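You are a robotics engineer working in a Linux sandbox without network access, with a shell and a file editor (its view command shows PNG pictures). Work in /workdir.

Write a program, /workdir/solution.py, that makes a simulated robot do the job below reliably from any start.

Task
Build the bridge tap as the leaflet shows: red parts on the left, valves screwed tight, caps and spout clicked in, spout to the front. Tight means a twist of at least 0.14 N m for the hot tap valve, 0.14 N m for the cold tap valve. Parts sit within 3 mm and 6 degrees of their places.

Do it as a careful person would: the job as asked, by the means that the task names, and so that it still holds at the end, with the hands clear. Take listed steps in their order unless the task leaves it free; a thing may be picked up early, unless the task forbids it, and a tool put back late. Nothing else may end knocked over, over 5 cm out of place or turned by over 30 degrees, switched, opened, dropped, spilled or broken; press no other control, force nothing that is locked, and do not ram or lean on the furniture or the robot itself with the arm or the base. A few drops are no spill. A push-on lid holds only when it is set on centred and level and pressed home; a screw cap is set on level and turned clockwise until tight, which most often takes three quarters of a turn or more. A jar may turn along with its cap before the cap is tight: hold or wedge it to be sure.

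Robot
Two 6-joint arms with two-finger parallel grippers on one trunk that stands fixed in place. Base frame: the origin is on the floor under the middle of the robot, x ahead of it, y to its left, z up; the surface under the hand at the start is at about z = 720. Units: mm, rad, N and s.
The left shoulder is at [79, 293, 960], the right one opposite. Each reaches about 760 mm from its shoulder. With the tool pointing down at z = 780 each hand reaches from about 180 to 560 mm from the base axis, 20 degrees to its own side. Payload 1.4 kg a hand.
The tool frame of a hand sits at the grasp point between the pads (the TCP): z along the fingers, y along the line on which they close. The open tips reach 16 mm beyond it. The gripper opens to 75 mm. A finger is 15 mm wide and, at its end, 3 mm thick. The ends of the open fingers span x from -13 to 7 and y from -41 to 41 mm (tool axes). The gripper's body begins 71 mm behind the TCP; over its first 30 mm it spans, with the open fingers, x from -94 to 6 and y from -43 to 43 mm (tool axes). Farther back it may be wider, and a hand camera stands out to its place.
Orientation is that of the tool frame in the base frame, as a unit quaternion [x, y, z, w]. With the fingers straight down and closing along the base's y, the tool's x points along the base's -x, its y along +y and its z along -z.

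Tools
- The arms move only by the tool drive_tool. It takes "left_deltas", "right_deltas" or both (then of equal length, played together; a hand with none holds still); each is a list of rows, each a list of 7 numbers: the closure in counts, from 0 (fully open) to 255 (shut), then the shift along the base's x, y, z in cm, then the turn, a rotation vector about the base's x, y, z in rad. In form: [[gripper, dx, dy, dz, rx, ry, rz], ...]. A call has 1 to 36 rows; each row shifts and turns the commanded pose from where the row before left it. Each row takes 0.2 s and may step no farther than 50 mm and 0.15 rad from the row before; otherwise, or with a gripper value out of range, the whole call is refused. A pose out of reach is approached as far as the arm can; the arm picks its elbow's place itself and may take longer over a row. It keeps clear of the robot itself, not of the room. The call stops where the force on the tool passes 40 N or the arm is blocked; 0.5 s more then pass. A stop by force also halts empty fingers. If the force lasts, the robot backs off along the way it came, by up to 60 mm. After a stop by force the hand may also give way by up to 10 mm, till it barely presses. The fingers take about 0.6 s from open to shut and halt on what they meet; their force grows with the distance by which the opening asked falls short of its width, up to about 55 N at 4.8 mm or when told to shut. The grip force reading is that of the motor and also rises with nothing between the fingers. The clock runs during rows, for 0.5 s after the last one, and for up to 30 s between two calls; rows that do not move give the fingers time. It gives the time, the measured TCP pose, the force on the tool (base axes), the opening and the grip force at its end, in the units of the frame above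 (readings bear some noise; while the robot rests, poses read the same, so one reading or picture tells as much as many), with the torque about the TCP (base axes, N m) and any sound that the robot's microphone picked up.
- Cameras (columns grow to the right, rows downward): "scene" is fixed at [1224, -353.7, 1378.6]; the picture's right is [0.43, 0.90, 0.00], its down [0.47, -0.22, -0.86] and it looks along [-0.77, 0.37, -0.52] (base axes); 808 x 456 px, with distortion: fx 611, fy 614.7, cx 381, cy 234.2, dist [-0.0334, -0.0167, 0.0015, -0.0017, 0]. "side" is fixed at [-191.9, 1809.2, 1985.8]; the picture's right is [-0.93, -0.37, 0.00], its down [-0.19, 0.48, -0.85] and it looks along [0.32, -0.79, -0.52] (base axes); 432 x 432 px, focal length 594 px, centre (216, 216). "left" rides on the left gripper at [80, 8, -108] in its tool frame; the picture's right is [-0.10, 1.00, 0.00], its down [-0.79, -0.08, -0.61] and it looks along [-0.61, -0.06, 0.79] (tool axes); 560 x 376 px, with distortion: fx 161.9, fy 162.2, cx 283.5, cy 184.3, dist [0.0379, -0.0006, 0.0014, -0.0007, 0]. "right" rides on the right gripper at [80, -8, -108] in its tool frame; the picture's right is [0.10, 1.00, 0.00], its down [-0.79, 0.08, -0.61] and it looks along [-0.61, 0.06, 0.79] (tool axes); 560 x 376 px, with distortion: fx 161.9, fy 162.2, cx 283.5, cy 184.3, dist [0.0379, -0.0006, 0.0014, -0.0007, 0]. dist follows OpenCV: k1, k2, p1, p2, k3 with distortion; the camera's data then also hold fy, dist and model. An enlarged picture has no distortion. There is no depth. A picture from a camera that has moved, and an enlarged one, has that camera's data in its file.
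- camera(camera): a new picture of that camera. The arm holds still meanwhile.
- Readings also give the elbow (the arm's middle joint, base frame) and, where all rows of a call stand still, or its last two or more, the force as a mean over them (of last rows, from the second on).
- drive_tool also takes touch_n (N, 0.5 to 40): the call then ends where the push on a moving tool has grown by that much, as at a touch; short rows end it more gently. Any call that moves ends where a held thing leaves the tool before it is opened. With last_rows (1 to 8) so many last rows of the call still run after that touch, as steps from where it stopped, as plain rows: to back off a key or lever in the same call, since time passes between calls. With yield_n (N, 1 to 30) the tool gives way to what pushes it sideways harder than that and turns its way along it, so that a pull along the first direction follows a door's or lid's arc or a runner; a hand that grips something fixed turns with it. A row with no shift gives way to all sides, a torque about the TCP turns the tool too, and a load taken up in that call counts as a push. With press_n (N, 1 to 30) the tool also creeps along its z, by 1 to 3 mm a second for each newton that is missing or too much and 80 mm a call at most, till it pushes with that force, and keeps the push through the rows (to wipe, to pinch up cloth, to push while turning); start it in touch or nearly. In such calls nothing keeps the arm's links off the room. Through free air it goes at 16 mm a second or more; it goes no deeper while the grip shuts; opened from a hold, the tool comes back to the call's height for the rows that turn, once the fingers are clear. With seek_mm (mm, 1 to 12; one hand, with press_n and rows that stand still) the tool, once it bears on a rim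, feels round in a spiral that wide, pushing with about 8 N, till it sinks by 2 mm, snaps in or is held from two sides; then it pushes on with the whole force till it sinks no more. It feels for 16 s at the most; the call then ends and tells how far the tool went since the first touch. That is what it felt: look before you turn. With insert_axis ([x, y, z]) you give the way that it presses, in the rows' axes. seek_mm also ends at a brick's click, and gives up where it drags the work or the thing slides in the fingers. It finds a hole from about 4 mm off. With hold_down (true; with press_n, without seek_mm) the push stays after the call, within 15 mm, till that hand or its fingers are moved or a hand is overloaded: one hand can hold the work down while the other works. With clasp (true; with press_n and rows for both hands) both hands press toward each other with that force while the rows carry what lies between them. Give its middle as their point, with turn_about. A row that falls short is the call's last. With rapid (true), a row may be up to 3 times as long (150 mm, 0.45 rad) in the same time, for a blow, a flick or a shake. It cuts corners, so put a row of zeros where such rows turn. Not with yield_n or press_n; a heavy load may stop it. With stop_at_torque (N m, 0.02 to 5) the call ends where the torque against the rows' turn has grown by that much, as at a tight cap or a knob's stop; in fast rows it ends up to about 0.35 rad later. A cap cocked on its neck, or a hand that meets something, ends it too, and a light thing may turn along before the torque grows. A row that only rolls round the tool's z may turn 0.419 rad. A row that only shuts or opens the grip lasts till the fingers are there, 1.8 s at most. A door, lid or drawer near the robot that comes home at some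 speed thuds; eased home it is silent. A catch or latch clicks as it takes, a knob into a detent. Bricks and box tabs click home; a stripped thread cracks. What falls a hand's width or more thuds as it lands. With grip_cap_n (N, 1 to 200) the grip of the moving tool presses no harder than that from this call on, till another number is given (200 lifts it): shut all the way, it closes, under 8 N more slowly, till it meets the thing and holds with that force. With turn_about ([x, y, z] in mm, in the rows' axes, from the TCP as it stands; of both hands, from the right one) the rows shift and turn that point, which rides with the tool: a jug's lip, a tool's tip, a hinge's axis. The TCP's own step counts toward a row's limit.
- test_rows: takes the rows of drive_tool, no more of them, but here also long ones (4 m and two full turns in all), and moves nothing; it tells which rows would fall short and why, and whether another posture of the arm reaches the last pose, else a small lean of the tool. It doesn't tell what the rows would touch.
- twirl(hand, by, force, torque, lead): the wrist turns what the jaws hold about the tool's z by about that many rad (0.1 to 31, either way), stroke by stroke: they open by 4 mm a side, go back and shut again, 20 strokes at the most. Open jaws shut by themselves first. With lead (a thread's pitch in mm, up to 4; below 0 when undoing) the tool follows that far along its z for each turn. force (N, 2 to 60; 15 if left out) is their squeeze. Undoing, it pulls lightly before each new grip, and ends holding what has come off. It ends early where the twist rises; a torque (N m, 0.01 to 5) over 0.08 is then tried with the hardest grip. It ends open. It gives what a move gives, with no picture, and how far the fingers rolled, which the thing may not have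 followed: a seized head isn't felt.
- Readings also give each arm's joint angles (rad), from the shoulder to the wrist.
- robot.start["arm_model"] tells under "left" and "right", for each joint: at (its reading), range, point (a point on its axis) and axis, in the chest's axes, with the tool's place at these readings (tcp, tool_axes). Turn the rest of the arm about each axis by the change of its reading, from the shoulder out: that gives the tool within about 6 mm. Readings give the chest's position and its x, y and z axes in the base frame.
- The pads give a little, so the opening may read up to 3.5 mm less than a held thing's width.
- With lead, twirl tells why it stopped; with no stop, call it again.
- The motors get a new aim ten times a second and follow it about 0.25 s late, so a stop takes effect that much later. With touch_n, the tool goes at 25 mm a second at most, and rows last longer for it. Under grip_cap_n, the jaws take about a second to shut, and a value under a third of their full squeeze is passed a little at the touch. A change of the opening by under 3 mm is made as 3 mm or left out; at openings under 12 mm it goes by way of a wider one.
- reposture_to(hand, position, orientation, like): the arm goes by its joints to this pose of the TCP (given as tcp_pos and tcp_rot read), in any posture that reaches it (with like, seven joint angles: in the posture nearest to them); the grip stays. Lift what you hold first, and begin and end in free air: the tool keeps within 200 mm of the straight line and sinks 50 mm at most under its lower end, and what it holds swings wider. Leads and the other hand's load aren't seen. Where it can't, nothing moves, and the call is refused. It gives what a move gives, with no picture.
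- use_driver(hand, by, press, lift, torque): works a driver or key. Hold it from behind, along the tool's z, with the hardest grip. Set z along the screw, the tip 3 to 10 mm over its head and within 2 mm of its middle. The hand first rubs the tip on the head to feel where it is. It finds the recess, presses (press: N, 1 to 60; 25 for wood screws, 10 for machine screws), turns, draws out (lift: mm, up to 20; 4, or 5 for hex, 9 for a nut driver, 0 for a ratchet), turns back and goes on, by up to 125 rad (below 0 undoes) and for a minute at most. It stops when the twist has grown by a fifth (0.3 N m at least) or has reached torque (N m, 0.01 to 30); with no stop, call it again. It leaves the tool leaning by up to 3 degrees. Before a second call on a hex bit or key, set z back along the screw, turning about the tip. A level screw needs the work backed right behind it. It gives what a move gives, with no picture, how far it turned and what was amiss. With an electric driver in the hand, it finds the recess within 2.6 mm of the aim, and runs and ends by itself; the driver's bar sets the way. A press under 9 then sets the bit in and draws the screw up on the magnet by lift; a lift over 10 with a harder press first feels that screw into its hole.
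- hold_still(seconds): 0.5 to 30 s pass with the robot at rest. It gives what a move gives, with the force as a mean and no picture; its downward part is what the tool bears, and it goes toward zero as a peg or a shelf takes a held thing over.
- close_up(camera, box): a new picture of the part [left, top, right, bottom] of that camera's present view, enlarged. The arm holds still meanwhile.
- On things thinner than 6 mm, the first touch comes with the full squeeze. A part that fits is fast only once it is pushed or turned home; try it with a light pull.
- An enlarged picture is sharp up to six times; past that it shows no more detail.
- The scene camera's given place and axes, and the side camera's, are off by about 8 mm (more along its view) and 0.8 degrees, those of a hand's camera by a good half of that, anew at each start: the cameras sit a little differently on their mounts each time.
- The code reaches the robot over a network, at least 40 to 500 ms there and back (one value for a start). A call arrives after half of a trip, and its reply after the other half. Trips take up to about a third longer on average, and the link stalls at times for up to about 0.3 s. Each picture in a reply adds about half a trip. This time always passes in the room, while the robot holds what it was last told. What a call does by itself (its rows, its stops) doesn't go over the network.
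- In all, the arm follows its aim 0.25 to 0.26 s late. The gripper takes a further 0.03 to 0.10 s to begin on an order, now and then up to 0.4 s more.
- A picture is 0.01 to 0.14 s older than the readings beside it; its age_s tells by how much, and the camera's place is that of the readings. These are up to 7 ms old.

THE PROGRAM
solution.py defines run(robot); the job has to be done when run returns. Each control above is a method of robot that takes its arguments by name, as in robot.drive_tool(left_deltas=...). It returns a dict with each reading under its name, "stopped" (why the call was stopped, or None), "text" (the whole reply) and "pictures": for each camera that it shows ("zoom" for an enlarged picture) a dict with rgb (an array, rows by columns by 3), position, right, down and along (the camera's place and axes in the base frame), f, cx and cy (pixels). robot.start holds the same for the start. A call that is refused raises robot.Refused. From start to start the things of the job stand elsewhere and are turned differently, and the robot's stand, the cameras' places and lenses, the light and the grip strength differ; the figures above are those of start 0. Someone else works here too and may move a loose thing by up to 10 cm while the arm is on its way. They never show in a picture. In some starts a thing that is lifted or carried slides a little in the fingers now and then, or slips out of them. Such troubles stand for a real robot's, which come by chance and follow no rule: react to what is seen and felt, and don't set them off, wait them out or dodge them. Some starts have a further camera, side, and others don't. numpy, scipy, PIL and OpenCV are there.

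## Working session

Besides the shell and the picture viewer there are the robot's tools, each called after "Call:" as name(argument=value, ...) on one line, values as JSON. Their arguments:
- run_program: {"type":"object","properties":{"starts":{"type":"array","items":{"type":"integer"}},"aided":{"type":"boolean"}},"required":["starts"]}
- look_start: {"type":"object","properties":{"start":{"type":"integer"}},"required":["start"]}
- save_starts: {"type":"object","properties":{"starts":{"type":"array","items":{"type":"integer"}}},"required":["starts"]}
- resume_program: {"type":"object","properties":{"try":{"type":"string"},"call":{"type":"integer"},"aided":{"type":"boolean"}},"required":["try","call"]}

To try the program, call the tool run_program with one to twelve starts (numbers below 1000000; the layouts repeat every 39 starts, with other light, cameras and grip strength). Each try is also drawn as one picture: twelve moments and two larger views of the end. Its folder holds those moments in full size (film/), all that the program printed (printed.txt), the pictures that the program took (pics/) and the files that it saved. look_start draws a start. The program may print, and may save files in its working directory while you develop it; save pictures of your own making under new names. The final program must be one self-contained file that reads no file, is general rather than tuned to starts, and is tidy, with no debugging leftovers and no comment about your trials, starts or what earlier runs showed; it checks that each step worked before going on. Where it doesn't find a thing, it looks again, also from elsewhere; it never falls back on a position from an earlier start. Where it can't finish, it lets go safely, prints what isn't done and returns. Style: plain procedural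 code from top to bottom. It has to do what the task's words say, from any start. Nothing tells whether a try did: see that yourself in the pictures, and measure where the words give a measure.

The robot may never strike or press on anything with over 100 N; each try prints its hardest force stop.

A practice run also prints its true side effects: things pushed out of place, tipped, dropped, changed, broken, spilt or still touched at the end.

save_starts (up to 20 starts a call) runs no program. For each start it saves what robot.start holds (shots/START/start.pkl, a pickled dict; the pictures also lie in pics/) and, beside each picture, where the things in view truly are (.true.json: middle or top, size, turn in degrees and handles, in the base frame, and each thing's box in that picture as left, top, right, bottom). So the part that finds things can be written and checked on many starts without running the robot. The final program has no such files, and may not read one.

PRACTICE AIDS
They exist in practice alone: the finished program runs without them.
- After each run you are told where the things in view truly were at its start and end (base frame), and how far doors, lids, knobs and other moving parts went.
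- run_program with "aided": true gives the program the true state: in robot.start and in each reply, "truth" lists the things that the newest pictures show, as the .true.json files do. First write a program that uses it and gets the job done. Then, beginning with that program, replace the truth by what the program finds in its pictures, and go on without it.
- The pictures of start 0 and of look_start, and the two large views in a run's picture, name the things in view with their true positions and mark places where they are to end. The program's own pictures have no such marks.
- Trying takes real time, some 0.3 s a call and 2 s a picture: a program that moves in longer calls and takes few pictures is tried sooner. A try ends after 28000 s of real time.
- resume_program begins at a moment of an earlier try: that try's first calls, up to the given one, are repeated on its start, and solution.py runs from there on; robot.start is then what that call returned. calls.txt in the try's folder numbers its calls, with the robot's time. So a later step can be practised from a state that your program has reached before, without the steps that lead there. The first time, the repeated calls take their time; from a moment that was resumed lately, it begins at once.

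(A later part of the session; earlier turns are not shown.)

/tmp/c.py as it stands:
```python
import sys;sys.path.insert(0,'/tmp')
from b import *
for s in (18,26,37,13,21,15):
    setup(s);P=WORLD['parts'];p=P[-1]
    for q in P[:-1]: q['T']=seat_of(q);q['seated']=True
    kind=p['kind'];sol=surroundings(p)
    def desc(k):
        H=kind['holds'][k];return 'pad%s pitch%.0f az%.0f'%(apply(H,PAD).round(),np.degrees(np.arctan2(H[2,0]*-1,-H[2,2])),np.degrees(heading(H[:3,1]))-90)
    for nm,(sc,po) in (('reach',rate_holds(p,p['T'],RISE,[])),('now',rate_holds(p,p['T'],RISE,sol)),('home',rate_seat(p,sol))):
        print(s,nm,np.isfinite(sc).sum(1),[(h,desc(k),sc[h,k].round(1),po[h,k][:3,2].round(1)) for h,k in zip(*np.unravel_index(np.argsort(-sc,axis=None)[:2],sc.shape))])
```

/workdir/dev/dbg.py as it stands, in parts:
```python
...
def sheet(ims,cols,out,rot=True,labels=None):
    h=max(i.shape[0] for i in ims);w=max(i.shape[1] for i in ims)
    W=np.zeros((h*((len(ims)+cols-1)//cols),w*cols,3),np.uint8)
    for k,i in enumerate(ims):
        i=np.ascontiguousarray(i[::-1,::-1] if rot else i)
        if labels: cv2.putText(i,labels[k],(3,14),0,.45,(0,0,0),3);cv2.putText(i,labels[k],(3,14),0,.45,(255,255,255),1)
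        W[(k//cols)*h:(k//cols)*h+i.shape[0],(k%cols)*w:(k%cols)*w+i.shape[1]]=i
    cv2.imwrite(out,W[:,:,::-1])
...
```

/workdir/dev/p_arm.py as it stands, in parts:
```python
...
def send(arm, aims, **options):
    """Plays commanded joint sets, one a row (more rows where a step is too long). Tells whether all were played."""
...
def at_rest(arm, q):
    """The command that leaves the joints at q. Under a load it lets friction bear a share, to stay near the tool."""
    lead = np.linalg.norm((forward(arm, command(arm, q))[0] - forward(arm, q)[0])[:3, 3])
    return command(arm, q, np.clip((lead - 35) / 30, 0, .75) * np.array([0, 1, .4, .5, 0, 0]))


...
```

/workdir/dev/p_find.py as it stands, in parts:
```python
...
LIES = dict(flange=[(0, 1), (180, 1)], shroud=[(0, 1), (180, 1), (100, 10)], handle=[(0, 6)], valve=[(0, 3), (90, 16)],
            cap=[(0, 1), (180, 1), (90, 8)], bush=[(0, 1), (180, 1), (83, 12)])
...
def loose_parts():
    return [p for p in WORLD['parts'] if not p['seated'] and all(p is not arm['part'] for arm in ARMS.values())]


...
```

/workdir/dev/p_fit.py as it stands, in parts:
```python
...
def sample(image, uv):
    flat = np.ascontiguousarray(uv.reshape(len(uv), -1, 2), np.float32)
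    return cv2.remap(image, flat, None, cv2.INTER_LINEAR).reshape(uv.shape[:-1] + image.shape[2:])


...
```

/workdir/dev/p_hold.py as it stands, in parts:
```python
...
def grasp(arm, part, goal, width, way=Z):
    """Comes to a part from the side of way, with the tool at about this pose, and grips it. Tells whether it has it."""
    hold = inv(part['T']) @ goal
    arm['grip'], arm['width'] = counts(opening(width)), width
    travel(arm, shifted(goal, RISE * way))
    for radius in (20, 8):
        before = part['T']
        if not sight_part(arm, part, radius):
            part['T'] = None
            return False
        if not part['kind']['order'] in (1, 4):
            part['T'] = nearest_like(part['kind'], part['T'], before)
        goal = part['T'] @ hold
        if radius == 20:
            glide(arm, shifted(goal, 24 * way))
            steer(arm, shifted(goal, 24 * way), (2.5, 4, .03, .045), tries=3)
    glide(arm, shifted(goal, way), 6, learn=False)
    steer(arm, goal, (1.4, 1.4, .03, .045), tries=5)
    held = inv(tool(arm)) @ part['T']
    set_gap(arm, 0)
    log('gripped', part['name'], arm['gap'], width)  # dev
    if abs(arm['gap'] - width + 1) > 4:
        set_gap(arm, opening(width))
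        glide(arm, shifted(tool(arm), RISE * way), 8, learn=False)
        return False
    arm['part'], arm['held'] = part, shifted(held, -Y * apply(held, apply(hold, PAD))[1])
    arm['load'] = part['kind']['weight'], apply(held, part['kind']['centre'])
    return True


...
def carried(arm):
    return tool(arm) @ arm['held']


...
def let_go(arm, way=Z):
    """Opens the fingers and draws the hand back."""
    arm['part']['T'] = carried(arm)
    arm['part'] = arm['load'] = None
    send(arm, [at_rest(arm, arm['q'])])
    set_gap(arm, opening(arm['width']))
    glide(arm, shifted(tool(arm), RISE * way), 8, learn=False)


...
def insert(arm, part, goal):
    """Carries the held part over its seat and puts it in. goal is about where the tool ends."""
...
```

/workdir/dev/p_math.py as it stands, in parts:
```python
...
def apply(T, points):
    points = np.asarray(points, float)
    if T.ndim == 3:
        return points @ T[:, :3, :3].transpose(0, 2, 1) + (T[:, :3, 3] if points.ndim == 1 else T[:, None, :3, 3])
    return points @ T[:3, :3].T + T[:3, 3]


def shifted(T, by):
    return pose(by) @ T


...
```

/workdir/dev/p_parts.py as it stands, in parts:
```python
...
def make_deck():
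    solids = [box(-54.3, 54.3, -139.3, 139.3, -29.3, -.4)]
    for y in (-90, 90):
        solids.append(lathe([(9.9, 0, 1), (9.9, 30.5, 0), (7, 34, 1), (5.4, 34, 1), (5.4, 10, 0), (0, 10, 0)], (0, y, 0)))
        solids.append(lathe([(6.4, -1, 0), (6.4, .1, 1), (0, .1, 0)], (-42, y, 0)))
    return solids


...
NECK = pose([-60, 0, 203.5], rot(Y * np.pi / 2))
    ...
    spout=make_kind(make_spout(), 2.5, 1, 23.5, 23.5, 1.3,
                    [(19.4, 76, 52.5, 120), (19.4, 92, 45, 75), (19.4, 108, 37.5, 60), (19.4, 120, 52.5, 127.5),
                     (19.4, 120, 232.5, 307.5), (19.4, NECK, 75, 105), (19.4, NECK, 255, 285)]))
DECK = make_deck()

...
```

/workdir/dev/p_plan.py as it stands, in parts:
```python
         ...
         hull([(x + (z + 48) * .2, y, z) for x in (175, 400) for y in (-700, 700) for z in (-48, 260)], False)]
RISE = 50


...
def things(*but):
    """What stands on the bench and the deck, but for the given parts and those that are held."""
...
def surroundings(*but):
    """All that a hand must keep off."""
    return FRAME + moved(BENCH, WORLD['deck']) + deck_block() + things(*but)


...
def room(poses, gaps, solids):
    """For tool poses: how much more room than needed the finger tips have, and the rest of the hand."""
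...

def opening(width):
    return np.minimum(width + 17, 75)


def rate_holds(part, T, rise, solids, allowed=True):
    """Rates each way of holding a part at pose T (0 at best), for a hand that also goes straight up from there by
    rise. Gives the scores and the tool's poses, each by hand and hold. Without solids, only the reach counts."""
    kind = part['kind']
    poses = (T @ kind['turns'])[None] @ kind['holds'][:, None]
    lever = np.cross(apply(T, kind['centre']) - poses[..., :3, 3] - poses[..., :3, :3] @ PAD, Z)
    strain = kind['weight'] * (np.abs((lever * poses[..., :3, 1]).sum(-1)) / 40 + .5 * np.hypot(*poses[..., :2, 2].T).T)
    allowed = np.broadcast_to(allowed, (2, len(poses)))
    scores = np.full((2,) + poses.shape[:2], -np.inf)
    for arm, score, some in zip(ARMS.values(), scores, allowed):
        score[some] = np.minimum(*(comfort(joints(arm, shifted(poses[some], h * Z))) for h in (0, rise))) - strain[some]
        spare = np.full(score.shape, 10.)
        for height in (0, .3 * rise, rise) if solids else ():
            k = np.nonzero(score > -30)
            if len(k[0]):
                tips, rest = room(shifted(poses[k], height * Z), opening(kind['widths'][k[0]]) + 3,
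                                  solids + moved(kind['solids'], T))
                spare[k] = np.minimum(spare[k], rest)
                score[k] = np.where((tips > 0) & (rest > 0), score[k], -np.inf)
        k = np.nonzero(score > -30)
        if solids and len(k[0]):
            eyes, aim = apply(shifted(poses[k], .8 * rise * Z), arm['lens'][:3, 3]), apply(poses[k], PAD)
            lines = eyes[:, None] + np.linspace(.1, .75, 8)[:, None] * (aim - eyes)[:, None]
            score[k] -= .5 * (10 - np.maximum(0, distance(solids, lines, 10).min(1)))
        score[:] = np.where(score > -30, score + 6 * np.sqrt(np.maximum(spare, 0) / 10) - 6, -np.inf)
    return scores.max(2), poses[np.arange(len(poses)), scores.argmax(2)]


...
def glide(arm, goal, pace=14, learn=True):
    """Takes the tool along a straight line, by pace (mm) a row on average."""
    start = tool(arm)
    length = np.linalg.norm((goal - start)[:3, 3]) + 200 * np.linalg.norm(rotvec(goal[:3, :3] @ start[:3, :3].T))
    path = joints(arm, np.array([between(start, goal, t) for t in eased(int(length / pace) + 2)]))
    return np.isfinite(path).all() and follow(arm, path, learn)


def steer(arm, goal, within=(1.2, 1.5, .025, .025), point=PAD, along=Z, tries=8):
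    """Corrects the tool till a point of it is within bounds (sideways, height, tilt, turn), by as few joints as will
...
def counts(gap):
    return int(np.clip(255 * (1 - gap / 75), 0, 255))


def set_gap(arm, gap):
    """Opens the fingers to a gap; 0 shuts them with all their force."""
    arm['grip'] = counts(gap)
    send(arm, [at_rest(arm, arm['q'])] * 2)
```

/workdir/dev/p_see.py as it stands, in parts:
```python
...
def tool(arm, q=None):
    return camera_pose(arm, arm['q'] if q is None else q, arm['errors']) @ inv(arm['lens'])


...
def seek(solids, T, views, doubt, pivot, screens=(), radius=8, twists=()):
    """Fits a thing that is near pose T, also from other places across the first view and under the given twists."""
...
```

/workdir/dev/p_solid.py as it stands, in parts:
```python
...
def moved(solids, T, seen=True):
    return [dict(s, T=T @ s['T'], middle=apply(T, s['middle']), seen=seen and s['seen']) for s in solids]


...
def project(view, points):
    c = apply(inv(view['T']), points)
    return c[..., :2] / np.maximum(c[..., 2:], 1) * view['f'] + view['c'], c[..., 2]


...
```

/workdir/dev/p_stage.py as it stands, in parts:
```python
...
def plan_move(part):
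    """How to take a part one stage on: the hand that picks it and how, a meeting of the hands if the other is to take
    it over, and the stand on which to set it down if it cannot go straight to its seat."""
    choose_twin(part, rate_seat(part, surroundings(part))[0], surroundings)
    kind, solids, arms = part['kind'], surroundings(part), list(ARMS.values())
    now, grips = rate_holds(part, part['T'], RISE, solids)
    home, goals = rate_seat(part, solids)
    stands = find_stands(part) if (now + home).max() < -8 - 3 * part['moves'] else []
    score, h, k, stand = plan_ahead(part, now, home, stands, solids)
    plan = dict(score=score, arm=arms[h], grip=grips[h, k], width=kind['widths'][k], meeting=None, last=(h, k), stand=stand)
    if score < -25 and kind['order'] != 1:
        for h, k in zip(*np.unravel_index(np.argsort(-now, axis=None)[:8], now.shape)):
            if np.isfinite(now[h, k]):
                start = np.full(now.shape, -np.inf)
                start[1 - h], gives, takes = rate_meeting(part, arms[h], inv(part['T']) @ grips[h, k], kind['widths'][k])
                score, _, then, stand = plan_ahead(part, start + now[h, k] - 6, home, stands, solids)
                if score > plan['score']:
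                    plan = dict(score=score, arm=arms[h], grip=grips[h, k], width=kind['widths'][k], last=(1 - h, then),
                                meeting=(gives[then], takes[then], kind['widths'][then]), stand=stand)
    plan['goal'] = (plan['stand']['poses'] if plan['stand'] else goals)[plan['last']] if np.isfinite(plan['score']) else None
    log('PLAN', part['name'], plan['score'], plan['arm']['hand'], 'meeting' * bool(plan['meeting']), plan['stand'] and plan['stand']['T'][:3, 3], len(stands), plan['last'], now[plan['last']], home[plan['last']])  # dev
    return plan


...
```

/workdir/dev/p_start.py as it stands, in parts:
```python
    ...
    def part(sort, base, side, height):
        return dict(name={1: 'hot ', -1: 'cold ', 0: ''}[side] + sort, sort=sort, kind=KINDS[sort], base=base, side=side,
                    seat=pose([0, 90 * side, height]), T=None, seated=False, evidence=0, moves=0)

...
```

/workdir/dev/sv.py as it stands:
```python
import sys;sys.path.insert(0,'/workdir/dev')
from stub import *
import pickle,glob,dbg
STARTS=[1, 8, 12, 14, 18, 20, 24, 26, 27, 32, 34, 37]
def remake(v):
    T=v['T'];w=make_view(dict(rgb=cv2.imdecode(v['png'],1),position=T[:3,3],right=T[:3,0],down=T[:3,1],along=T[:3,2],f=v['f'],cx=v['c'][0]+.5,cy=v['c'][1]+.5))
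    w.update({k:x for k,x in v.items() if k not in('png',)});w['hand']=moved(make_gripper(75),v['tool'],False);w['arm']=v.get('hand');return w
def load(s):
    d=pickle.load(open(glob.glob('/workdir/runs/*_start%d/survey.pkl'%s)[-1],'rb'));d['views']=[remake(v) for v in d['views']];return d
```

```bash
cd /workdir/dev; python3 - <<'E'
s=open('p_parts.py').read()
i=s.index("                    [(19.4, 76, 52.5");j=s.index("DECK = make_deck()")
s=s[:i]+"""                    [(19.4, 76, 52.5, 112.5), (19.4, 92, 45, 75), (19.4, 120, 52.5, 127.5), (19.4, NECK, 30, 150),
                     (19.4, NECK, 210, 330)]))
"""+s[j:]
open('p_parts.py','w').write(s)
E
python3 /tmp/c.py | sed 's/np.int64//g;s/np.float64//g;s/array//g' | grep now;  (python3 /tmp/b.py $(seq 0 2 38) > /tmp/r1.txt 2>&1 &  python3 /tmp/b.py $(seq 1 2 37) >/tmp/r2.txt 2>&1; wait); cat /tmp/r1.txt /tmp/r2.txt | sort -n
```

```text
18 now [4 0] [((0), 'pad[-60.   0. 204.] pitch-146 az-162', (-4.8), ([ 0.8, -0. , -0.6])), ((0), 'pad[-60.   0. 204.] pitch-128 az-180', (-5.9), ([ 0.8, -0.2, -0.6]))]
26 now [5 0] [((0), 'pad[-60.   0. 204.] pitch-135 az-180', (-4.1), ([ 0.7, -0.2, -0.7])), ((0), 'pad[-60.   0. 204.] pitch-146 az-162', (-4.7), ([ 0.8, -0. , -0.6]))]
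37 now [8 0] [((0), 'pad[-60.   0. 204.] pitch-143 az-180', (-3.3), ([ 0.6, -0.2, -0.8])), ((0), 'pad[-60.   0. 204.] pitch-143 az-180', (-3.6), ([ 0.6, -0.4, -0.7]))]
13 now [11  0] [((0), 'pad[-60.   0. 204.] pitch-161 az-162', (-3.0), ([ 0.6, -0. , -0.8])), ((0), 'pad[-60.   0. 204.] pitch-143 az-180', (-3.3), ([ 0.6, -0.2, -0.8]))]
21 now [8 0] [((0), 'pad[-60.   0. 204.] pitch-143 az-180', (-3.3), ([ 0.6, -0.2, -0.8])), ((0), 'pad[-60.   0. 204.] pitch-143 az-180', (-3.6), ([ 0.6, -0.4, -0.7]))]
15 now [27  0] [((0), 'pad[  0.   0. 120.] pitch90 az-60', (-1.7), ([ 0.5,  0. , -0.9])), ((0), 'pad[  0.   0. 120.] pitch98 az-60', (-1.7), ([ 0.5, -0.1, -0.9]))]
0 fl:L-0 fl:L-1 bo:L-6 va:R-1 va:R-1 sh:L-0 sh:L-1 ha:R-6 ha:R-1 ca:L-0 ca:R-0 bu:L-0 sp:L-12 7s
1 fl:L-0 fl:L-7>R-0 bo:L-5 va:R-1 va:R-1 sh:L-0 sh:R-0 ha:L-1 ha:R-1 ca:L-0 ca:R-0 bu:L-0 sp:L-12 8s
2 fl:L-0 fl:R-1 bo:L-11>L-3 va:R-3 va:R-1 sh:L-0 sh:R-0 ha:L-1 ha:R-1 ca:L-0 ca:L-0 bu:L-0 sp:L-13 13s
3 fl:L-0 fl:R-1 bo:R-5 va:R-1 va:R-1 sh:L-0 sh:R-0 ha:L-1 ha:R-1 ca:L-0 ca:R-0 bu:R-0 sp:L-11 7s
4 fl:L-0 fl:R-3 bo:L-5 va:R-1 va:R-1 sh:R-3 sh:R-0 ha:L-1 ha:R-2 ca:L-0 ca:R-0 bu:R-0 sp:L-11 6s
5 fl:L-0 fl:L-1 bo:L-7 va:R-3 va:R-1 sh:L-0 sh:L-0 ha:L-2 ha:R-1 ca:L-0 ca:L-0 bu:L-1 sp:L-13 7s
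6 fl:L-0 fl:R-2 bo:R-7 va:R-1 va:R-1 sh:L-0 sh:R-0 ha:R-8>L-1 ha:R-3 ca:L-0 ca:R-0 bu:L-0 sp:L-29>L-17 9s
7 fl:L-0 fl:R-1 bo:R-10 va:R-1 va:R-1 sh:R-0 sh:R-0 ha:R-1 ha:R-1 ca:R-0 ca:R-0 bu:R-0 sp:L-12 7s
8 fl:L-0 fl:R-0 bo:R-7 va:R-1 va:R-1 sh:L-1 sh:Rx-10 ha:L-2 ha:R-1 ca:L-0 ca:R-0 bu:L-0 sp:L-11 17s
9 fl:L-0 fl:R-0 bo:R-5 va:R-1 va:R-1 sh:L-0 sh:R-0 ha:L-3 ha:R-1 ca:L-0 ca:R-0 bu:R-0 sp:L-11 6s
10 fl:L-0 fl:L-6>R-0 bo:L-7 va:R-1 va:R-1 sh:L-0 sh:L-99 ha:L-1 ha:R-1 ca:L-0 ca:R-0 bu:R-0 sp:L-11 8s
11 fl:L-0 fl:L-0 bo:L-6 va:R-3 va:R-1 sh:L-0 sh:R-0 ha:L-1 ha:R-1 ca:L-0 ca:L-0 bu:L-0 sp:L-13 7s
12 fl:L-0 fl:R-1 bo:L-5 va:R-1 va:R-1 sh:L-0 sh:R-0 ha:L-1 ha:R-1 ca:L-0 ca:R-0 bu:R-1 sp:L-11 7s
13 fl:L-0 fl:L-1 bo:L-13>L-5 va:R-3 va:R-1 sh:L-0 sh:R-0 ha:L-1 ha:R-1 ca:L-0 ca:R-0 bu:L-1 sp:L-31>L-18 15s
14 fl:L-0 fl:L-1 bo:L-3 va:R-4 va:R-1 sh:L-0 sh:R-0 ha:L-2 ha:R-2 ca:L-0 ca:L-0 bu:R-6 sp:L-13 6s
15 fl:L-0 fl:L-5 bo:R-4 va:R-1 va:R-1 sh:L-0 sh:R-0 ha:L-1 ha:R-1 ca:L-0 ca:R-0 bu:R-0 sp:L-10 6s
16 fl:L-0 fl:R-0 bo:R-4 va:R-1 va:R-1 sh:R-0 sh:Rx-10 ha:L-1 ha:R-1 ca:R-0 ca:R-0 bu:R-0 sp:L-12 14s
17 fl:L-0 fl:L-6 bo:L-7 va:R-1 va:R-1 sh:L-0 sh:R-0 ha:L-1 ha:R-1 ca:L-0 ca:R-0 bu:L-0 sp:L-12 6s
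18 fl:L-1 fl:R-0 bo:L-7 va:R-3 va:R-1 sh:L-0 sh:R-0 ha:R-14>L-8 ha:R-10>R-4 ca:R-9>L-3 ca:R-0 bu:R-0 sp:L-38>L-22 12s
19 fl:L-0 fl:L-0 bo:L-5 va:R-4 va:R-1 sh:L-0 sh:R-0 ha:L-4 ha:R-2 ca:L-0 ca:R-0 bu:L-0 sp:L-31>L-18 9s
20 fl:L-0 fl:L-7>R-0 bo:L-4 va:R-1 va:R-1 sh:L-2 sh:Lx-10 ha:L-2 ha:R-1 ca:L-0 ca:R-0 bu:L-0 sp:L-12 17s
21 fl:L-0 fl:R-2 bo:R-8 va:R-1 va:R-1 sh:R-0 sh:R-0 ha:R-4 ha:R-2 ca:R-0 ca:R-0 bu:R-0 sp:L-30>L-15 8s
22 fl:L-0 fl:L-0 bo:L-5 va:R-1 va:R-1 sh:L-1 sh:R-0 ha:L-2 ha:R-1 ca:L-0 ca:R-0 bu:L-0 sp:L-12 7s
23 fl:L-0 fl:L-1 bo:L-6 va:R-1 va:R-1 sh:R-0 sh:R-0 ha:R-1 ha:R-1 ca:L-0 ca:R-0 bu:R-0 sp:L-10 6s
24 fl:L-0 fl:L-7>R-0 bo:L-4 va:R-1 va:R-1 sh:L-1 sh:R-0 ha:L-1 ha:R-1 ca:L-0 ca:R-0 bu:Lx-10 sp:L-12 17s
25 fl:L-0 fl:L-0 bo:L-8 va:R-3 va:R-1 sh:R-6>L-0 sh:Rx-10 ha:L-1 ha:R-1 ca:L-0 ca:L-0 bu:L-0 sp:L-13 18s
26 fl:L-1 fl:R-3 bo:L-9 va:R-7 va:R-1 sh:L-3 sh:R-3 ha:L-4 ha:R-4 ca:L-0 ca:R-0 bu:L-1 sp:L-33>L-18 9s
27 fl:L-0 fl:R-0 bo:R-13 va:R-1 va:R-1 sh:R-0 sh:R-0 ha:R-1 ha:R-5 ca:R-0 ca:R-0 bu:R-0 sp:L-12 8s
28 fl:L-0 fl:L-6>R-0 bo:L-7 va:R-1 va:R-1 sh:L-0 sh:R-0 ha:L-1 ha:R-1 ca:R-0 ca:R-0 bu:R-0 sp:L-10 9s
29 fl:L-0 fl:L-1 bo:L-6 va:R-1 va:R-1 sh:L-1 sh:R-0 ha:R-8>L-1 ha:R-2 ca:L-0 ca:R-0 bu:L-1 sp:L-29>L-17 9s
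30 fl:L-0 fl:L-1 bo:L-5 va:R-1 va:R-1 sh:R-6>L-0 sh:R-0 ha:L-4 ha:R-1 ca:L-0 ca:R-0 bu:R-1 sp:L-29>L-17 8s
31 fl:L-3 fl:R-2 bo:R-10 va:R-1 va:R-1 sh:R-0 sh:R-0 ha:L-1 ha:R-1 ca:L-0 ca:R-0 bu:R-0 sp:L-10 7s
32 fl:L-0 fl:R-0 bo:L-9 va:R-4 va:R-1 sh:L-3 sh:R-1 ha:L-1 ha:R-2 ca:L-0 ca:R-0 bu:L-0 sp:L-30>L-18 6s
33 fl:L-0 fl:R-1 bo:L-7 va:R-1 va:R-1 sh:L-1 sh:R-0 ha:L-1 ha:R-1 ca:L-0 ca:R-0 bu:L-0 sp:L-12 6s
34 fl:L-4 fl:R-1 bo:R-9 va:R-1 va:R-1 sh:L-0 sh:R-0 ha:L-1 ha:R-1 ca:L-0 ca:R-0 bu:L-0 sp:L-11 5s
35 fl:L-0 fl:R-0 bo:L-7 va:R-1 va:R-1 sh:L-1 sh:R-0 ha:R-3 ha:R-2 ca:R-0 ca:R-0 bu:R-0 sp:L-30>L-16 7s
36 fl:L-0 fl:L-3 bo:L-10 va:R-1 va:R-1 sh:R-3 sh:R-0 ha:L-1 ha:R-2 ca:L-0 ca:R-0 bu:L-0 sp:L-11 5s
37 fl:L-0 fl:R-1 bo:L-13>R-5 va:R-1 va:R-1 sh:R-1 sh:R-6>R-0 ha:R-3 ha:R-1 ca:R-0 ca:R-0 bu:R-0 sp:L-30>L-15 14s
38 fl:L-0 fl:R-2 bo:R-5 va:R-1 va:R-1 sh:R-0 sh:R-0 ha:L-1 ha:R-1 ca:R-0 ca:R-0 bu:R-0 sp:L-12 4s
```

```bash
cd /workdir/dev; python3 - <<'E'
s=open('p_plan.py').read()
old=s[s.index("        for height in (0, .3 * rise, rise) if solids"):s.index("        k = np.nonzero(score > -30)\n        if solids and")]
new='''        for height, leeway in ((0, NARROW), (0, WIDE + 3), (.3 * rise, NARROW), (rise, WIDE)) if solids else ():
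            k = np.nonzero(score > -30)
            if len(k[0]):
                tips, rest = room(shifted(poses[k], height * Z), opening(kind['widths'][k[0]], leeway),
                                  solids + moved(kind['solids'], T))
                spare[k] = np.minimum(spare[k], rest)
                score[k] -= np.where((tips > 0) & (rest > 0), 0, 7 if leeway > WIDE else np.inf)
'''
s=s.replace(old,new)
s=s.replace('''def opening(width):
    return np.minimum(width + 17, 75)
''','''def opening(width, leeway=WIDE):
    return np.minimum(width + leeway, 75)
''')
s=s.replace("RISE = 50\n","RISE = 50  # how far the hand stands off before and after a grip\nWIDE, NARROW = 17, 9  # by how much the fingers open beyond a part's width\n")
open('p_plan.py','w').write(s)
s=open('p_hold.py').read()
s=s.replace("""    arm['grip'], arm['width'] = counts(opening(width)), width
""","""    leeway = WIDE if min(room(goal[None], opening(np.array([width + 2])), surroundings(part))) > 0 else NARROW
    arm['grip'], arm['width'] = counts(opening(width, leeway)), width
""")
s=s.replace("steer(arm, shifted(goal, 24 * way), (2.5, 4, .03, .045), tries=3)","steer(arm, shifted(goal, 24 * way), (leeway / 7, 4, .03, .045), tries=4)")
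s=s.replace("        set_gap(arm, opening(width))\n        glide(arm, shifted(tool(arm), RISE * way)","        set_gap(arm, opening(width, leeway))\n        glide(arm, shifted(tool(arm), RISE * way)")
s=s.replace("""    arm['part']['T'] = carried(arm)
    arm['part'] = arm['load'] = None
    send(arm, [at_rest(arm, arm['q'])])
    set_gap(arm, opening(arm['width']))
""","""    leeway = WIDE if min(room(tool(arm)[None], opening(np.array([arm['width']])), things())) > 0 else NARROW
    arm['part']['T'] = carried(arm)
    arm['part'] = arm['load'] = None
    send(arm, [at_rest(arm, arm['q'])])
    set_gap(arm, opening(arm['width'], leeway))
""")
open('p_hold.py','w').write(s)
s=open('p_stage.py').read()
s=s.replace("""    now, grips = rate_holds(part, part['T'], RISE, solids)
    home, goals""","""    now, grips = rate_holds(part, part['T'], RISE, solids)
    if not np.isfinite(now).any():
        now, grips = rate_holds(part, part['T'], RISE, surroundings(*[p for p in loose_parts() if p['sort'] in LIES], part))
    home, goals""")
open('p_stage.py','w').write(s)
E
python3 /tmp/b.py 10 18 33; sed -i 's/^SIDE=1/SIDE=-1/' /tmp/b.py; (python3 /tmp/b.py 26 27 31 > /tmp/r1.txt 2>&1 &  python3 /tmp/b.py 32 36 >/tmp/r2.txt 2>&1; wait); cat /tmp/r1.txt /tmp/r2.txt | sort -n
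```

```text
10 fl:L-0 fl:L-6>R-0 bo:L-10 va:R-1 va:R-1 sh:L-0 sh:L-99 ha:L-1 ha:R-1 ca:L-0 ca:R-0 bu:R-0 sp:L-30>L-17 8s
18 fl:L-1 fl:R-0 bo:L-10 va:R-3 va:R-2 sh:L-0 sh:R-0 ha:R-14>L-8 ha:R-10>R-4 ca:R-9>L-3 ca:R-0 bu:R-0 sp:L-99 9s
33 fl:L-0 fl:R-1 bo:L-10 va:R-1 va:R-1 sh:L-1 sh:R-0 ha:L-1 ha:R-1 ca:L-0 ca:R-0 bu:L-0 sp:L-29>L-18 8s
26 fl:L-1 fl:R-3 bo:R-27>L-9 va:R-7 va:R-1 sh:L-3 sh:R-3 ha:L-4 ha:R-4 ca:L-0 ca:R-0 bu:L-1 sp:L-39>L-18 17s
27 fl:L-0 fl:R-0 bo:R-30>L-10 va:R-2 va:R-2 sh:R-0 sh:R-0 ha:R-1 ha:R-5 ca:R-0 ca:R-0 bu:R-0 sp:L-31>L-15 22s
31 fl:L-2 fl:R-8 bo:R-32>L-13 va:R-2 va:R-1 sh:R-0 sh:R-0 ha:L-1 ha:R-1 ca:L-0 ca:R-0 bu:R-0 sp:L-29>L-15 13s
32 fl:L-0 fl:R-0 bo:R-27>L-8 va:R-4 va:R-1 sh:L-3 sh:R-1 ha:L-1 ha:R-2 ca:L-0 ca:R-0 bu:L-0 sp:L-34>L-18 18s
36 fl:L-0 fl:R-2 bo:R-43>R-28>L-8 va:R-2 va:R-1 sh:R-3 sh:R-0 ha:L-1 ha:R-2 ca:L-0 ca:R-0 bu:L-0 sp:L-30>L-17 25s
```

```bash
cd /workdir/dev; cat > /tmp/a.py <<'E'
import sys;sys.path.insert(0,'/workdir/dev')
from sv import *
d=load(14);WORLD['deck']=D=d['deck'];ims=[]
for v in [v for v in d['views'] if v['what']=='over'][1::2]:
    T,sh=seek(DECK,D,[v],[5,5,5,.01,.01,.01],np.zeros(3),v['hand'],8)
    x,y=np.meshgrid(np.arange(-90,150,.5),np.arange(-320,180,.5),indexing='ij')
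    P=apply(T,np.stack([x,y,0*x+BOARD+8],-1).reshape(-1,3)).reshape(x.shape+(3,))
    im=sample(v['rgb'],project(v,P)[0]).astype(np.uint8)
    im[(x%20==0)&(y%2==0)|(y%20==0)&(x%2==0)]=(0,0,0);im[(x==0)|(y==0)]=(255,0,0)
    ims.append(im)
dbg.sheet(ims[:3],1,'/tmp/o.jpg')
E
python3 /tmp/a.py
```

```text
(no output)
```

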